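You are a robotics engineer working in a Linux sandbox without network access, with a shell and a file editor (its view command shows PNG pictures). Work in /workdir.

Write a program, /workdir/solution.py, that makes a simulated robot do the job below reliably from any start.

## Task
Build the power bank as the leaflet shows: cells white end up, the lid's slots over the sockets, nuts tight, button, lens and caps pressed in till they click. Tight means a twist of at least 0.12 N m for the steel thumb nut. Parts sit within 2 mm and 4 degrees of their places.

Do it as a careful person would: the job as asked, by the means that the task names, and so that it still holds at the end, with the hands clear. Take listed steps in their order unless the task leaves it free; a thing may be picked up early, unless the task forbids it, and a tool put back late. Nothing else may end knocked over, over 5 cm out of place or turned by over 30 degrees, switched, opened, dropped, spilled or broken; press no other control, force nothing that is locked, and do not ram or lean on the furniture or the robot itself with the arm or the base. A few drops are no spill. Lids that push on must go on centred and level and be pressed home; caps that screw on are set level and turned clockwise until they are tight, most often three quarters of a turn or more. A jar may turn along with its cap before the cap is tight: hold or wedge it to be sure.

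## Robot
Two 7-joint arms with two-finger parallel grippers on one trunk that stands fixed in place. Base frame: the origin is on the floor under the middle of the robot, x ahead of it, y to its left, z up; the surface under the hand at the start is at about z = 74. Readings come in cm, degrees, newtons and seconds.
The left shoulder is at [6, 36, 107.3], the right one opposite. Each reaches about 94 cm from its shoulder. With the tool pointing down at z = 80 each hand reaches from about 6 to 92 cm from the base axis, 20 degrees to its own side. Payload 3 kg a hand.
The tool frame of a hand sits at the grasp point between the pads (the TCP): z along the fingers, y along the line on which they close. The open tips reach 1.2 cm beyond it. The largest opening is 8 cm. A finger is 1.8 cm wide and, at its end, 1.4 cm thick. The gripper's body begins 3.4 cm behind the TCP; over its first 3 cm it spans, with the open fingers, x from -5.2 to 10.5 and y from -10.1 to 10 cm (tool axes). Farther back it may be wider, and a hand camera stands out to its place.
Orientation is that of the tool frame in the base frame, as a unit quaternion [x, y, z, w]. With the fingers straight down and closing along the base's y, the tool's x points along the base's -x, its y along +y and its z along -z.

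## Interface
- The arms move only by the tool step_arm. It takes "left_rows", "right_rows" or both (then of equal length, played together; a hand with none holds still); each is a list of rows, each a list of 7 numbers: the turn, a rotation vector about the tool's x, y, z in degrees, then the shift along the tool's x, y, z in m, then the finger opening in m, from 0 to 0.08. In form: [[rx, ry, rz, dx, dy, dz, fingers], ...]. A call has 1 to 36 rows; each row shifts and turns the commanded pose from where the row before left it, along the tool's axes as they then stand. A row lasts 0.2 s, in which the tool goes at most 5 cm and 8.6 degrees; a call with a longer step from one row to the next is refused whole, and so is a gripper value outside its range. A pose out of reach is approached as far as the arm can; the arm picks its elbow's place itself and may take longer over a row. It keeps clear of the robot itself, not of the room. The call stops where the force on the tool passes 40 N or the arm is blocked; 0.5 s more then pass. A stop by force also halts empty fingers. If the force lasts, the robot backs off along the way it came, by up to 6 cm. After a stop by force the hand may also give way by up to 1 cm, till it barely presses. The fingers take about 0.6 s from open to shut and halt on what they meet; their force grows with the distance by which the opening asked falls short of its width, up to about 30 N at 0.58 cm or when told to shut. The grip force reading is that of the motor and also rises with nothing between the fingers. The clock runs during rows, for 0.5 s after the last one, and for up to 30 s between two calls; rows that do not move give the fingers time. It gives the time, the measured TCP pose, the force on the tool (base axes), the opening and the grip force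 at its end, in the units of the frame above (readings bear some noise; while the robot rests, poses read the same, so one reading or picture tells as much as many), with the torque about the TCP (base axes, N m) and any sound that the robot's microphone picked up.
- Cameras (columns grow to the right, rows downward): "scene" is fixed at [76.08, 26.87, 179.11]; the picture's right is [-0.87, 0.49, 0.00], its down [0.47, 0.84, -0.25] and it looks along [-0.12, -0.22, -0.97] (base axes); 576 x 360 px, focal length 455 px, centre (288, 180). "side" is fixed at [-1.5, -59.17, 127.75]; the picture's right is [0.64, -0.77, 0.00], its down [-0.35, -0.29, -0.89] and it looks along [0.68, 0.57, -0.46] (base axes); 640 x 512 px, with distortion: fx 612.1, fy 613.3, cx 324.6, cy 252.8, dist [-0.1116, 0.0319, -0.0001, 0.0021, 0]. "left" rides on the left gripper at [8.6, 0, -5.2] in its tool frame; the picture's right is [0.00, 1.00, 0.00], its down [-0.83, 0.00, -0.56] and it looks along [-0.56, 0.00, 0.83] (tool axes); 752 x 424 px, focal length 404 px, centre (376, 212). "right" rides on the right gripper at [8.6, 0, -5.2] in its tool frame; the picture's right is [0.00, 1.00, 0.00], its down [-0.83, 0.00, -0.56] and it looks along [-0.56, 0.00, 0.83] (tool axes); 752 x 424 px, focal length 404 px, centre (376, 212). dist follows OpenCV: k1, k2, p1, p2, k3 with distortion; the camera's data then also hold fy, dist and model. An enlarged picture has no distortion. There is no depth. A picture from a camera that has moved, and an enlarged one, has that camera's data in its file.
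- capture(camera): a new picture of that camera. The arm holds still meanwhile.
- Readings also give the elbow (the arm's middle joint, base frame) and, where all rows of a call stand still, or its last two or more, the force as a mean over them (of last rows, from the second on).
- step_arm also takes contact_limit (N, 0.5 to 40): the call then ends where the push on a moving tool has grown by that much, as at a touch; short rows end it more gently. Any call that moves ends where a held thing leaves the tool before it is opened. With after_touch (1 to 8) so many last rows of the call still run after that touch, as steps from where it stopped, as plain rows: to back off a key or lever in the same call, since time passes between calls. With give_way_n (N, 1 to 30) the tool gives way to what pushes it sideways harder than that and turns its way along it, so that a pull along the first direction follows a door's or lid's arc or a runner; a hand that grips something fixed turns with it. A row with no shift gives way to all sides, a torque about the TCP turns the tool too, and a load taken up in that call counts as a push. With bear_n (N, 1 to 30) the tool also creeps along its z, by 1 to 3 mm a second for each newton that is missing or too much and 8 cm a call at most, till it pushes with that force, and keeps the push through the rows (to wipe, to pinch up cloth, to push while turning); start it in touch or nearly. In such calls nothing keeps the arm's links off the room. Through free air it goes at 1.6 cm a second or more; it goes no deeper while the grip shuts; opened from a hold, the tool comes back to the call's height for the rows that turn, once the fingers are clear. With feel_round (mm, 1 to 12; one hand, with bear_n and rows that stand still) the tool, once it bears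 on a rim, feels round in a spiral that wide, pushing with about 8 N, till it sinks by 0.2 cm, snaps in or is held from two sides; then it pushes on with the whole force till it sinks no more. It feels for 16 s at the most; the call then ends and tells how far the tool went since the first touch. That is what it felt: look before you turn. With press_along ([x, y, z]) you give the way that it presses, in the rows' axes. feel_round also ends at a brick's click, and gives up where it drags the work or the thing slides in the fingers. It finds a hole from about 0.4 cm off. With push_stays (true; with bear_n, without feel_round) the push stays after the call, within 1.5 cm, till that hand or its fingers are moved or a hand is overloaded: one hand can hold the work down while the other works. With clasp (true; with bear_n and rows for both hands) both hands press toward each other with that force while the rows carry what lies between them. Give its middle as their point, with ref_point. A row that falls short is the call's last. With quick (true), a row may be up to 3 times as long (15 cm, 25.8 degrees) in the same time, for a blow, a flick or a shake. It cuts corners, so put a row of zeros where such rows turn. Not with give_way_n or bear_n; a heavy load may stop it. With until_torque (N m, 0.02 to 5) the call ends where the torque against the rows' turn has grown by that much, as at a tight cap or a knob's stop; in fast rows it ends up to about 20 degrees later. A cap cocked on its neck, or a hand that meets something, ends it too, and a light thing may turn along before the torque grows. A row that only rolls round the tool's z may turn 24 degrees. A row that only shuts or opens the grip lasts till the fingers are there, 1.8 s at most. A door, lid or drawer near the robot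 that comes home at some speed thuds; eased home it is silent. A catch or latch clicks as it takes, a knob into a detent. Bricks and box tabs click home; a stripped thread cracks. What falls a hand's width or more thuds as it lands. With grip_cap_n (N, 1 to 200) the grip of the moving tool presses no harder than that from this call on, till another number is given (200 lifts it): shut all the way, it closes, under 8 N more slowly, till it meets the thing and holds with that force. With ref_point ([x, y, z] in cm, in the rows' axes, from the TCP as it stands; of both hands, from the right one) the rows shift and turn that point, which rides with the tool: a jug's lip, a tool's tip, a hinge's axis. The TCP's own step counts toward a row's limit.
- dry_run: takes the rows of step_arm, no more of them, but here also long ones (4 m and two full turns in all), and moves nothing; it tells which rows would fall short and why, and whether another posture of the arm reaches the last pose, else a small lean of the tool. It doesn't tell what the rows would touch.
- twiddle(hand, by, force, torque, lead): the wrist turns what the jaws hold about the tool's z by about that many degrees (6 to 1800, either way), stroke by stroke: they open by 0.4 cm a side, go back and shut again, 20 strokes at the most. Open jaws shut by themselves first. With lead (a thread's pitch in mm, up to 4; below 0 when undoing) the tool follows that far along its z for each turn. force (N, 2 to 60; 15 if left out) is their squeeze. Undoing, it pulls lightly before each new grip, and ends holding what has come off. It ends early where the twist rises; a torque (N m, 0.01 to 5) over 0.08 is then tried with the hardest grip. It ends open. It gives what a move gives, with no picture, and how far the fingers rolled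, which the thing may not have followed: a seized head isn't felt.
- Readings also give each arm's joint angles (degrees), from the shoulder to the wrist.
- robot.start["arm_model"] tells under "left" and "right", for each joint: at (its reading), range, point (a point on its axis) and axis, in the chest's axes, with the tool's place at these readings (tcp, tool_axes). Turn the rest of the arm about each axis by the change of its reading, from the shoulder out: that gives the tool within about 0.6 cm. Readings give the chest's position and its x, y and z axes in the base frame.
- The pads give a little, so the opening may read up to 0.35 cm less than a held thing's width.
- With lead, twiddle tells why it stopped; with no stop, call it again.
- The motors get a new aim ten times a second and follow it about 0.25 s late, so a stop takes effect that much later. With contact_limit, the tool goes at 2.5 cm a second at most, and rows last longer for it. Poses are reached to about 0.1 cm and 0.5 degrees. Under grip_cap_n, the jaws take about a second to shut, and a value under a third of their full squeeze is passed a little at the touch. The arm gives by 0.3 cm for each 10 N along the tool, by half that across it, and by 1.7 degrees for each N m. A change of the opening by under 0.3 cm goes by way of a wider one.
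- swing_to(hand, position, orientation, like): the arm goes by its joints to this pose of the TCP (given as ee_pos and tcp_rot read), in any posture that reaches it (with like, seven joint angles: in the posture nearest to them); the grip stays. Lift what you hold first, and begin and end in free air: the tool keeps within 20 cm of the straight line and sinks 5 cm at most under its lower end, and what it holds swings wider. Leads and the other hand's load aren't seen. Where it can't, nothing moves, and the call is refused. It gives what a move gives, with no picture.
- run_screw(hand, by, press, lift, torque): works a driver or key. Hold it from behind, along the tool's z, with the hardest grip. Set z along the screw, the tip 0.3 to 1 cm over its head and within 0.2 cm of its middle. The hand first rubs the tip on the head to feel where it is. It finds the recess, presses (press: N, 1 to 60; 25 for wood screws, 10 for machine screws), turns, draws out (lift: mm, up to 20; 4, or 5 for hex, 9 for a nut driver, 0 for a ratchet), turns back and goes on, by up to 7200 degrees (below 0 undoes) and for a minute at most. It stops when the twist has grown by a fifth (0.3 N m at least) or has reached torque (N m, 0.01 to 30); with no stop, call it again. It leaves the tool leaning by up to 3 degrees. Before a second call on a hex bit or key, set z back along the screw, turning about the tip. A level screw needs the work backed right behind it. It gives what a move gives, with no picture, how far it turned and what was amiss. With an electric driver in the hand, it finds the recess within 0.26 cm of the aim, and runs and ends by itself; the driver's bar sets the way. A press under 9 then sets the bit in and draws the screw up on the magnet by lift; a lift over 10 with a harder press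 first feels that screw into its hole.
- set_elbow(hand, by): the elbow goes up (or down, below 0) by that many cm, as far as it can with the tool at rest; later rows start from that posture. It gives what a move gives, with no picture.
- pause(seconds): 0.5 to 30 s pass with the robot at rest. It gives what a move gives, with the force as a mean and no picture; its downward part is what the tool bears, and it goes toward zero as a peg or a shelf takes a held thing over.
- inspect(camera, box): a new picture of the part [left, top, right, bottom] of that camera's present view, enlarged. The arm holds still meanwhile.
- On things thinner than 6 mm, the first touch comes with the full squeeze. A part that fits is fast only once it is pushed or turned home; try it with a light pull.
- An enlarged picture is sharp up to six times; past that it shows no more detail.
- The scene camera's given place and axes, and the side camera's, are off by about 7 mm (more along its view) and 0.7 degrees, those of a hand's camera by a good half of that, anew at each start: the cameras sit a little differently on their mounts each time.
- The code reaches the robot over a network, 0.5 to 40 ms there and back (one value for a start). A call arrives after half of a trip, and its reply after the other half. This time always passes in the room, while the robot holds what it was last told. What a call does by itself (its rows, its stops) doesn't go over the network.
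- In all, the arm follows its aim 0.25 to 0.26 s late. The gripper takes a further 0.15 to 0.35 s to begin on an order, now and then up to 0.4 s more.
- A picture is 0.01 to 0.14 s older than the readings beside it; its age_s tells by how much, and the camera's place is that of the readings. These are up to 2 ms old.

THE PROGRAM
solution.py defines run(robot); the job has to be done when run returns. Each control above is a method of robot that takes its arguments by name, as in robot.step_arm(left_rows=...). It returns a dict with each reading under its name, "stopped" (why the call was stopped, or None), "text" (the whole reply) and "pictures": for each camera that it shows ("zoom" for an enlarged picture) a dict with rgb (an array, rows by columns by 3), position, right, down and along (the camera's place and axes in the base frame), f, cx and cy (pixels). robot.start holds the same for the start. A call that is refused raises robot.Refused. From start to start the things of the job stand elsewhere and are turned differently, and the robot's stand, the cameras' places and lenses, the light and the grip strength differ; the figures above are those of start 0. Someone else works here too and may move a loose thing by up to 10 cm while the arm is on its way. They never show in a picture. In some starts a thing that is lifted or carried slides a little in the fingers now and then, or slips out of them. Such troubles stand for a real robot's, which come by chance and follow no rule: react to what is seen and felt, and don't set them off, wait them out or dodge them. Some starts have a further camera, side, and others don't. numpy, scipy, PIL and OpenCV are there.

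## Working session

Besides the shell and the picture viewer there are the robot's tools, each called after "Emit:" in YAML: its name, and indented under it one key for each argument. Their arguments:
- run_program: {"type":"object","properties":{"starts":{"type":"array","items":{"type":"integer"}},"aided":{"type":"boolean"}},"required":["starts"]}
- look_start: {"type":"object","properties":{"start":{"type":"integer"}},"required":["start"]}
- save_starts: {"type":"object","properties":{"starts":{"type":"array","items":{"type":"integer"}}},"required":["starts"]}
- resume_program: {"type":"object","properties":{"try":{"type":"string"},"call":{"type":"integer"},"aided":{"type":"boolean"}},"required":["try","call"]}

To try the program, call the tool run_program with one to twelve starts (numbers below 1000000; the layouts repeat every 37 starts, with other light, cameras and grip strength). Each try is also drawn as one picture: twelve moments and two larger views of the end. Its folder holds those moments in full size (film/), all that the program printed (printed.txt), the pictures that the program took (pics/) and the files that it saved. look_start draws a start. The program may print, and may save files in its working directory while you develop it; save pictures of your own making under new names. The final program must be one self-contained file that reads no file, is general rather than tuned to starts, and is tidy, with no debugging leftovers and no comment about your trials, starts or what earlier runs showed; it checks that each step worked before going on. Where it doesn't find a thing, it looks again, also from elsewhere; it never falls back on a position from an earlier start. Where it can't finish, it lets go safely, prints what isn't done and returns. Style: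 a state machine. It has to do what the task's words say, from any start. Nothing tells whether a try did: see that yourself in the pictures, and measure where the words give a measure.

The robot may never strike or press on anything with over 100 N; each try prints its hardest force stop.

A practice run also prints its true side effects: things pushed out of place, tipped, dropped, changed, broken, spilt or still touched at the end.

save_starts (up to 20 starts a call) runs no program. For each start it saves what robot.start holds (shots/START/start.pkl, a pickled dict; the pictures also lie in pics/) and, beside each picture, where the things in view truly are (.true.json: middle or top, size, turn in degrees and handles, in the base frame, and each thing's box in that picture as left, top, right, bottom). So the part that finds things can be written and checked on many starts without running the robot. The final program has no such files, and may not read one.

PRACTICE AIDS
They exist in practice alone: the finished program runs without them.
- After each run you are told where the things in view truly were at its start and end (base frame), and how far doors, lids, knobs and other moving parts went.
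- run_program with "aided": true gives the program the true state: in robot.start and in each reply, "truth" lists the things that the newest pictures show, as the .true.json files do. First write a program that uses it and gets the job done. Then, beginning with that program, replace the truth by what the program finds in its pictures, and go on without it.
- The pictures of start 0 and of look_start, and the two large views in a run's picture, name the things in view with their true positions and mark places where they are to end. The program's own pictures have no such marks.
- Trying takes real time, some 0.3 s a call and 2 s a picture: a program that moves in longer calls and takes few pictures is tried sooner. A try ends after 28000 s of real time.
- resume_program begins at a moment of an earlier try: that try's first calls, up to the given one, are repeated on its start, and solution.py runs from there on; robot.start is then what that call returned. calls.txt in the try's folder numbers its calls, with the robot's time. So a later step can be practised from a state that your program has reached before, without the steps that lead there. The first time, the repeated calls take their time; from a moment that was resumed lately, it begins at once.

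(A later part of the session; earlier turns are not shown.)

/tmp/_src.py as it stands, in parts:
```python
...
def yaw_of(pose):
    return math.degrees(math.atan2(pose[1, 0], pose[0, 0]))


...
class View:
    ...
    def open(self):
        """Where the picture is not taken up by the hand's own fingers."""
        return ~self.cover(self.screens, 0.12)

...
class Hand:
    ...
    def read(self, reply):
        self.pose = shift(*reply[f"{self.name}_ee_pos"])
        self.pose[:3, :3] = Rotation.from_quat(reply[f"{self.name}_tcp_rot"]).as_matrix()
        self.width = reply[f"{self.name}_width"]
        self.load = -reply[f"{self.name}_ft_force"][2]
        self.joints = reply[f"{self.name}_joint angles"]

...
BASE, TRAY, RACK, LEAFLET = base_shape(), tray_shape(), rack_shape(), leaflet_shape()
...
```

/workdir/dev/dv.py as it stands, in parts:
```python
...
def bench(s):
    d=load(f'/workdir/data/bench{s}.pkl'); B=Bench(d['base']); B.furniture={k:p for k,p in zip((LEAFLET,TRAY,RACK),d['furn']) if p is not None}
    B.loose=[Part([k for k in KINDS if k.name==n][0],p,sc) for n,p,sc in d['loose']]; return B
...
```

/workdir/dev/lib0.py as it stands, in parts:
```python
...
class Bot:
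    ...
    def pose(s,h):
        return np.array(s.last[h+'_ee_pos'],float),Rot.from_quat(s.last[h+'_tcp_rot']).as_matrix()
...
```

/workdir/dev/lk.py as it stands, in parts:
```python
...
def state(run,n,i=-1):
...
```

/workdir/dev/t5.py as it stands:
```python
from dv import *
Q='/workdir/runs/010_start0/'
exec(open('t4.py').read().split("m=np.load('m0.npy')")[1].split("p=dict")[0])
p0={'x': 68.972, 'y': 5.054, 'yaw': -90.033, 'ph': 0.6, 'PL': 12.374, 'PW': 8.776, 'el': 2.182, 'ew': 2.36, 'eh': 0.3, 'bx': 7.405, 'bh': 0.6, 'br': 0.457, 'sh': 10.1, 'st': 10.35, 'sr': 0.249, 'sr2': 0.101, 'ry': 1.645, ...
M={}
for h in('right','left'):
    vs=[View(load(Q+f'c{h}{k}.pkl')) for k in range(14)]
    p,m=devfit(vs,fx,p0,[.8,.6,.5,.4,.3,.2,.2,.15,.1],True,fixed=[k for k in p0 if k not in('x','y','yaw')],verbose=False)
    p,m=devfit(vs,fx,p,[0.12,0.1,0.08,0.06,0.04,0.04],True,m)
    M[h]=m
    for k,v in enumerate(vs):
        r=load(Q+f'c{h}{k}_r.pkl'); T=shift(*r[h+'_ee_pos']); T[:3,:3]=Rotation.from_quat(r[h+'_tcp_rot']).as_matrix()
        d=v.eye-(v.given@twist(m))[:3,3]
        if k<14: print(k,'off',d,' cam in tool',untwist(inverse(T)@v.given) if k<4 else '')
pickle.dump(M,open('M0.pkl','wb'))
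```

View /workdir/v/a.png

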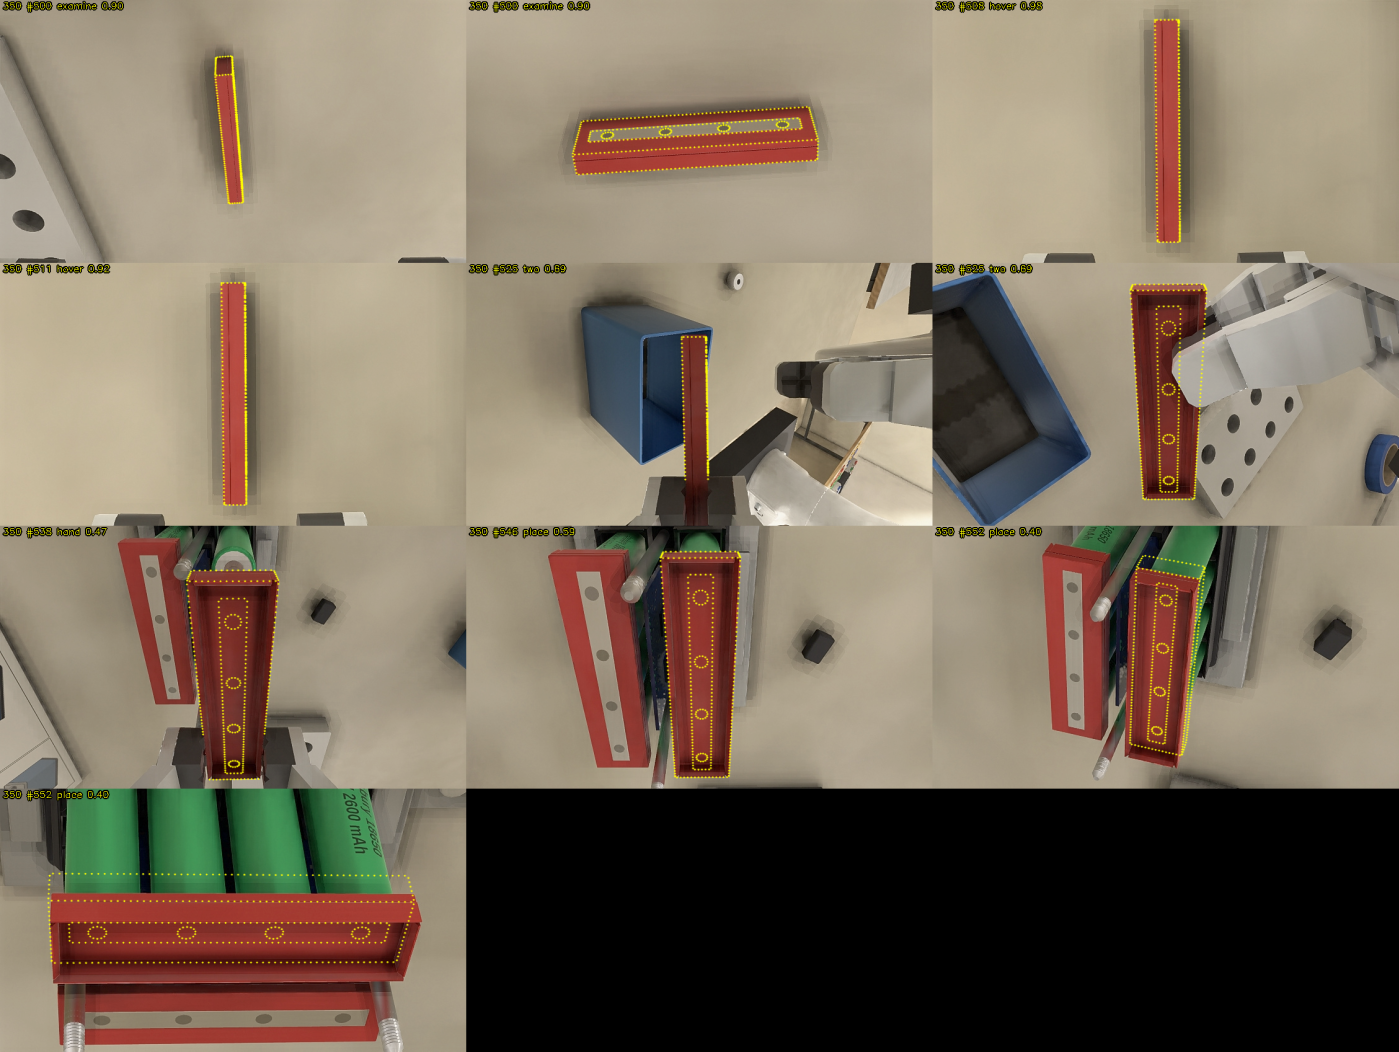

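```bash
cd /workdir; grep -h "place socket" runs/054_start350/log.txt; cat /tmp/t5.py | head -40; sed -n '/^def fit_pose/,/^def [a-z_]*(/p' src/d_vision.py; sed -n '/^def support/,/^def all_round/p' src/d_vision.py; cat dev/dv.py | head -40
```

```text
  look#802 place socket board score 0.42 moved [-0.01  0.01  0.   -1.26 -0.39  0.92]
exec(open('/workdir/dev/lk.py').read().split("if __name__")[0])
from types import SimpleNamespace as NS
def mk(L):
    V=L['views']; W=Workplace.__new__(Workplace); h=NS(pose=V[0].tool,width=V[0].width,zoom=lambda *a:V[0],name='x')
    W.rig=NS(drops=0); W.held=Held(h,L['k'],Hold(inverse(L['before'])@h.pose,h.width,0)); return W,(NS(zoom=lambda *a:V[1]) if len(V)>1 else None)
n=0
for run in sorted(os.listdir('runs')):
    if run<'044' or not os.path.exists(f'runs/{run}/looks.pkl'): continue
    log=open(f'runs/{run}/log.txt').read()
    for L in looks(run):
        if L['tag']=='two':
            W,o=mk(L); ok=W.measure_hold(o); P=W.held.part.pose; d=distance(apply(P,L['k'].middle),apply(L['after'],L['k'].middle))
            if not ok or d>.07 or angle_between(P[:3,2],L['after'][:3,2])>2: print(run,L['n'],L['kind'],'two',ok,'differs',round(d,2),round(angle_between(P[:3,2],L['after'][:3,2]),1),(P-L['before'])[:3,3].round(2))
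        if L['tag']=='hand':
            W,_=mk(L); was='SLID' in log.split(f"look#{L['n']} hand")[1].split('\n')[1]; now=W.has_slid()
            if was!=now: print(run,L['n'],L['kind'],'hand',was,'->',now)
def fit_pose(views, shape, pose, spread, reach_cm, screens=(), about=None):
    """Moves the pose till the shape's edges lie on the pictures'.

    `spread` is how far it may be off at first, as shifts and turns of the frame `about` (its own if left out).
    """
    first = pivot = pose if about is None else about
    link = inverse(pose) @ pivot
    carry = np.kron(np.eye(2), link[:3, :3])
    carry[:3, 3:] = np.radians(np.cross(link[:3, 3], link[:3, :3].T).T)
    for reach in narrowing(reach_cm):
        matches = [match_edges(view, shape, pivot @ inverse(link), reach, screens) for view in views]
        pivot = pivot @ twist(robust_step(matches, [m.by_thing @ carry for m in matches],
                                          untwist(inverse(first) @ pivot), np.asarray(spread, float), reach))
    return pivot @ inverse(link)


def edge_hits(views, shape, pose, screens=(), within_cm=0.03):
def support(views, shape, pose, screens=(), within_cm=0.03):
    """The share of the shape's visible edges that the pictures bear out."""
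    hits = edge_hits(views, shape, pose, screens, within_cm)
    return float(hits.sum() / max(len(hits), 20))


def all_round_support(views, shape, pose, screens, within_cm=0.04):
import glob,pickle,sys,os,time,json
_src=''.join(open(f).read() for f in sorted(glob.glob('/workdir/src/*.py')))
open('/tmp/_src.py','w').write(_src)
exec(compile(_src,'/tmp/_src.py','exec'))
np.set_printoptions(precision=3,suppress=True,linewidth=160)
def load(f): return pickle.load(open(f,'rb'))
def toolof(r,h):
    T=shift(*r[h+'_ee_pos']); T[:3,:3]=Rotation.from_quat(r[h+'_tcp_rot']).as_matrix(); return T
NOM=twist([8.645,0,-5.24,-26.82,-26.82,87.1])
def oldview(f,m=None):
    p=load(f); g=frame(p['position'],p['along'],p['right'])
    return View(p,g@inverse(NOM),NOM if m is None else NOM@twist(m))
def overlay(view,items,scale=1,gain=1.0,own=True):
    im=np.clip(255*(view.rgb[:,:,::-1]/255.)**(1/gain),0,255).astype(np.uint8)
    im=cv2.resize(im,None,fx=scale,fy=scale,interpolation=cv2.INTER_CUBIC)
    for k,(shape,pose) in enumerate(items):
        others=[it for j,it in enumerate(items) if j!=k] if own else []
        pts,n=view.visible_edges(shape,pose,others)
        for p in view.project(apply(pose,pts)):
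            q=((p+0.5)*scale-0.5)*16
            cv2.circle(im,(int(q[0]),int(q[1])),14,[(0,255,255),(255,0,255),(255,255,0)][k%3],-1,cv2.LINE_AA,4)
    return im
def grid(ims,cols,out='/workdir/v/a.png',rot=False,scale=1):
    ims=list(ims)
    if rot: ims=[i[::-1,::-1] for i in ims]
    h=max(i.shape[0] for i in ims); w=max(i.shape[1] for i in ims)
    ims=[np.pad(i,((0,h-i.shape[0]),(0,w-i.shape[1]),(0,0))) for i in ims]
    while len(ims)%cols: ims.append(np.zeros_like(ims[0]))
    im=np.vstack([np.hstack(ims[i:i+cols]) for i in range(0,len(ims),cols)])
    if scale!=1: im=cv2.resize(im,None,fx=scale,fy=scale,interpolation=cv2.INTER_AREA)
    cv2.imwrite(out,im)
def label(im,t,org=(4,14)):
    im=np.ascontiguousarray(im); cv2.putText(im,str(t),org,0,0.5,(0,0,0),3); cv2.putText(im,str(t),org,0,0.5,(0,255,255),1); return im
def dimfit(groups,p0,reaches,fixed=(),sig=0.15):
    """groups: list of (views, build(p)->(shape,pose), screens). Fits the numbers in p on edges."""
    names=[k for k in p0 if k not in fixed]; p=dict(p0)
    for reach in reaches:
        ms=[];cols=[]
        for views,build,screens in groups:
            shape,pose=build(p)
```

```bash
cd /workdir; grep -h " place " runs/05[0-4]*/log.txt | sed -E 's/.*place (.*) score ([0-9.]+).*/\1 \2/' | python3 -c "
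import sys,collections,numpy as np
D=collections.defaultdict(list)
for l in sys.stdin:
    *k,s=l.split()
    try: D[' '.join(k)].append(float(s))
    except: pass
for k,v in D.items(): print(k,len(v),np.percentile(v,[0,2,5,10,25,50]).round(2), sorted(v)[:12])
"; P='look|!!' W=150 dev/ev 054_start348 425 545 | grep -B1 -A1 '!!'
```

```text
cell 334 [0.91 0.96 0.97 0.97 0.98 0.99] [0.91, 0.93, 0.94, 0.94, 0.95, 0.95, 0.95, 0.96, 0.96, 0.96, 0.96, 0.96]
charging board 43 [0.   0.36 0.44 0.52 0.62 0.69] [0.0, 0.43, 0.44, 0.46, 0.51, 0.56, 0.57, 0.58, 0.59, 0.61, 0.62, 0.62]
contact bar 82 [0.4  0.8  0.94 0.95 0.96 0.98] [0.4, 0.59, 0.93, 0.94, 0.94, 0.94, 0.95, 0.95, 0.95, 0.95, 0.95, 0.96]
socket board 41 [0.42 0.62 0.8  0.81 0.89 0.9 ] [0.42, 0.67, 0.8, 0.81, 0.81, 0.83, 0.87, 0.88, 0.89, 0.89, 0.89, 0.89]
sleeve 40 [0.66 0.82 0.87 0.87 0.9  0.91] [0.66, 0.86, 0.87, 0.87, 0.87, 0.88, 0.88, 0.88, 0.89, 0.89, 0.9, 0.9]
lid 37 [0.92 0.95 0.97 0.97 0.98 0.99] [0.92, 0.96, 0.97, 0.97, 0.97, 0.97, 0.98, 0.98, 0.98, 0.98, 0.98, 0.98]
nut 216 [0.81 0.85 0.88 0.91 0.93 0.95] [0.81, 0.84, 0.85, 0.85, 0.85, 0.86, 0.86, 0.86, 0.87, 0.87, 0.87, 0.88]
button 69 [0.84 0.84 0.85 0.88 0.9  0.92] [0.84, 0.84, 0.85, 0.85, 0.86, 0.87, 0.87, 0.88, 0.88, 0.88, 0.89, 0.89]
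lens 36 [0.67 0.68 0.7  0.7  0.73 0.76] [0.67, 0.69, 0.7, 0.7, 0.71, 0.72, 0.72, 0.72, 0.72, 0.73, 0.73, 0.73]
cap 118 [0.   0.22 0.72 0.74 0.78 0.82] [0.0, 0.0, 0.0, 0.65, 0.69, 0.71, 0.72, 0.72, 0.72, 0.73, 0.74, 0.74]
 look#430 hover contact bar score 0.70 moved [0.01 0.06 -0.03 0.01 0.01 3.26]
!! SETBACK the contact bar lies otherwise than it was thought to
 look#433 hover contact bar score 1.00 moved [0.04 -0.01 0.01 0.09 0.03 -0.02]
--
 look#456 hover socket board score 0.65 moved [-0.05 0.04 0. 0. -0.02 -0.54]
!! SETBACK the socket board lies otherwise than it was thought to
 look#459 hover socket board score 0.95 moved [-0.03 -0.02 -0. -0.02 -0.02 0.01]
--
 look#539 hover lid score 0.52 moved [-0.03 0.03 0.02 0. -0. -0.64]
!! SETBACK the lid lies otherwise than it was thought to
 look#542 hover lid score 1.00 moved [0.01 -0. -0.01 -0.02 -0.01 0.08]
```

```bash
cd /workdir; P='stock|identify' W=900 dev/ev 054_start348 0 460 | head -30; python3 - <<'E'
exec(open('/workdir/dev/lk.py').read().split("if __name__")[0])
J=state('054_start348',200)
for s,p in J.bench.furniture.items(): print({id(TRAY):'tray',id(RACK):'rack',id(LEAFLET):'leaf'}[id(s)],p[:3,3],yaw_of(p))
for p in J.bench.loose: print(p.kind.name,p.middle,round(yaw_of(p.pose)),p.pose[2,2].round(2),round(p.score,2),p.sure)
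E
```

```text
== #73 63s take_stock cell(0)
 stock lid+z@84.5,-41.0:0.86 sock+z@77.5,-27.0:0.62 cell+z@68.2,5.5:0.89 char+z@86.1,-27.0:0.88 cell+z@69.0,9.8:0.85 cell+z@74.5,13.3:0.82 cell+z@73.7,8.9:0.82 cell+z@69.8,14.2:0.77 slee+z@86.0,11.5:0.70 cell+z@84.1,0.7:0.94 cont+z~14@65.9,-20.7:0.87 cont+z@61.5,-47.6:0.86 cell+z@61.5,18.0:0.86 cell+z@82.5,21.3:0.85 cap+z@70.2,-7.5:0.94 cap+z@61.5,-3.5:0.92 nut+z@64.8,-37.9:0.79 nut+z@55.7,-21.2:0.73 butt-z@62.9,-11.0:0.63 lens-z@87.9,-15.6:0.63 missing []
 identify 2 views cap@[70.2 -7.5 74.7] s0.94 -> cap+z@[70.3 -7.6 74.7] 1.00 col 0.97
 identify 2 views cap@[61.5 -3.5 74.7] s0.92 -> cap+z@[61.5 -3.5 74.7] 0.99 col 0.98
 identify 2 views charging board@[86.1 -27. 77.4] s0.88 -> charging board+z@[86.1 -27. 77.4] 0.92 col 0.79
 identify 2 views contact bar@[65.9 -20.7 75.5] s0.87 -> contact bar+z~15@[66. -20.8 75.5] 0.98 col 0.96
 identify 2 views contact bar@[61.5 -47.6 74.5] s0.86 -> contact bar+z@[61.5 -47.7 74.4] 0.99 col 0.97
 identify 2 views nut@[64.8 -37.9 74.7] s0.79 -> nut+z@[64.9 -38. 74.7] 0.99 col 0.87
 identify 2 views nut@[55.7 -21.2 74.6] s0.73 -> nut+z@[55.7 -21.3 74.7] 1.00 col 0.79
 identify 2 views button@[62.9 -11. 74.7] s0.63 -> button-z@[62.9 -11. 74.7] 0.99 col 0.90
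 identify 2 views lens@[87.9 -15.6 74.7] s0.63 -> lens-z@[87.9 -15.6 74.8] 0.96 col 0.83
leaf [ 95.577 -10.937  74.016] -87.75058623636919
tray [ 77.468 -34.46   73.993] -89.99436872799596
rack [71.772 11.552 74.013] -100.739381495263
nut [ 55.735 -21.305  74.671] 0 1.0 1.0 True
cap [70.251 -7.554 74.688] 63 1.0 1.0 True
contact bar [ 61.55  -47.681  74.447] 35 1.0 0.99 True
nut [ 64.862 -37.993  74.652] 0 1.0 0.99 True
cap [61.494 -3.515 74.686] 140 1.0 0.99 True
button [ 62.921 -11.024  74.69 ] 0 -1.0 0.99 True
contact bar [ 65.954 -20.841  75.53 ] 121 0.97 0.98 True
cell [84.117  0.74  77.249] 0 1.0 0.94 True
charging board [ 86.148 -26.991  77.4  ] -90 1.0 0.92 True
lid [ 84.457 -40.957  76.512] -90 1.0 0.86 True
cell [82.525 21.29  77.244] 0 1.0 0.85 True
cell [69.01   9.837 77.66 ] -101 1.0 0.85 True
cell [74.542 13.255 77.658] -101 1.0 0.82 True
cell [73.72   8.946 77.658] -101 1.0 0.82 True
cell [69.831 14.152 77.659] -101 1.0 0.77 True
sleeve [85.99  11.458 77.871] 49 1.0 0.7 True
socket board [ 77.46  -26.966  76.626] -90 1.0 0.62 True
lens [52.032 -3.98  74.75 ] 45 -1.0 1.0 True
```

```bash
cd /workdir; P='look|!!|route' W=150 dev/ev 054_start348 425 545 | grep -B5 -A2 '!!'; python3 dev/lk.py 054_start348:430,433,456,459,539,542
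```

```text
 look#427 place contact bar score 0.98 moved [0.05 0. -0.03 -0.24 -0.03 -0.06]
 route ('contact bar', '+z~15', ([65.95, -20.84, 75.53])) pickRt15y122o3.60^0.00c1.7 > carryRt0y90o3.60^0.61c2.0
 look#430 hover contact bar score 0.23 moved [0.04 -0. 0. 0. 0. -3.1 ]
 look#430 hover contact bar score 1.00 moved [0.09 0.05 0.01 0.1 0.05 3.31]
 look#430 hover contact bar score 0.70 moved [0.01 0.06 -0.03 0.01 0.01 3.26]
!! SETBACK the contact bar lies otherwise than it was thought to
 route ('contact bar', '+z~15', ([66.32, -20.68, 75.54])) pickRt15y125o3.60^0.00c1.8 > carryRt0y90o3.60^0.57c1.9
 look#433 hover contact bar score 1.00 moved [0.04 -0.01 0.01 0.09 0.03 -0.02]
--
 look#453 place contact bar score 0.99 moved [0.03 0.04 -0.05 -0.08 0.04 0.15]
 route ('socket board', '+z', ([77.46, -26.97, 76.63])) pickRt0y90o6.40^0.00c0.2 > carryRt0y90o6.40^0.70c2.6
 look#456 hover socket board score 0.42 moved [0.03 0.03 -0.01 0.01 0.03 -0.14]
 look#456 hover socket board score 0.92 moved [0.03 -0.01 -0. -0.01 -0.04 -0.53]
 look#456 hover socket board score 0.65 moved [-0.05 0.04 0. 0. -0.02 -0.54]
!! SETBACK the socket board lies otherwise than it was thought to
 route ('socket board', '+z', ([78.01, -26.93, 76.62])) pickRt0y89o6.40^0.00c0.2 > carryRt0y90o6.40^0.70c2.6
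 look#459 hover socket board score 0.95 moved [-0.03 -0.02 -0. -0.02 -0.02 0.01]
--
 look#536 place sleeve score 0.94 moved [-0.01 -0.01 0.04 0.13 0. 0.02]
 route ('lid', '+z', ([84.46, -40.96, 76.51])) pickRt1y90o7.40^0.00c2.3 > carryRt0y90o7.40^0.00c0.8
 look#539 hover lid score 0.38 moved [0.08 -0.07 0.02 0.06 0.01 -0.57]
 look#539 hover lid score 1.00 moved [-0.02 -0.03 0.02 0.02 -0.01 -0.64]
 look#539 hover lid score 0.52 moved [-0.03 0.03 0.02 0. -0. -0.64]
!! SETBACK the lid lies otherwise than it was thought to
 route ('lid', '+z', ([84.87, -41.03, 76.54])) pickRt2y89o7.40^0.00c2.8 > carryRt0y90o7.40^0.00c0.8
 look#542 hover lid score 1.00 moved [0.01 -0. -0.01 -0.02 -0.01 0.08]
```

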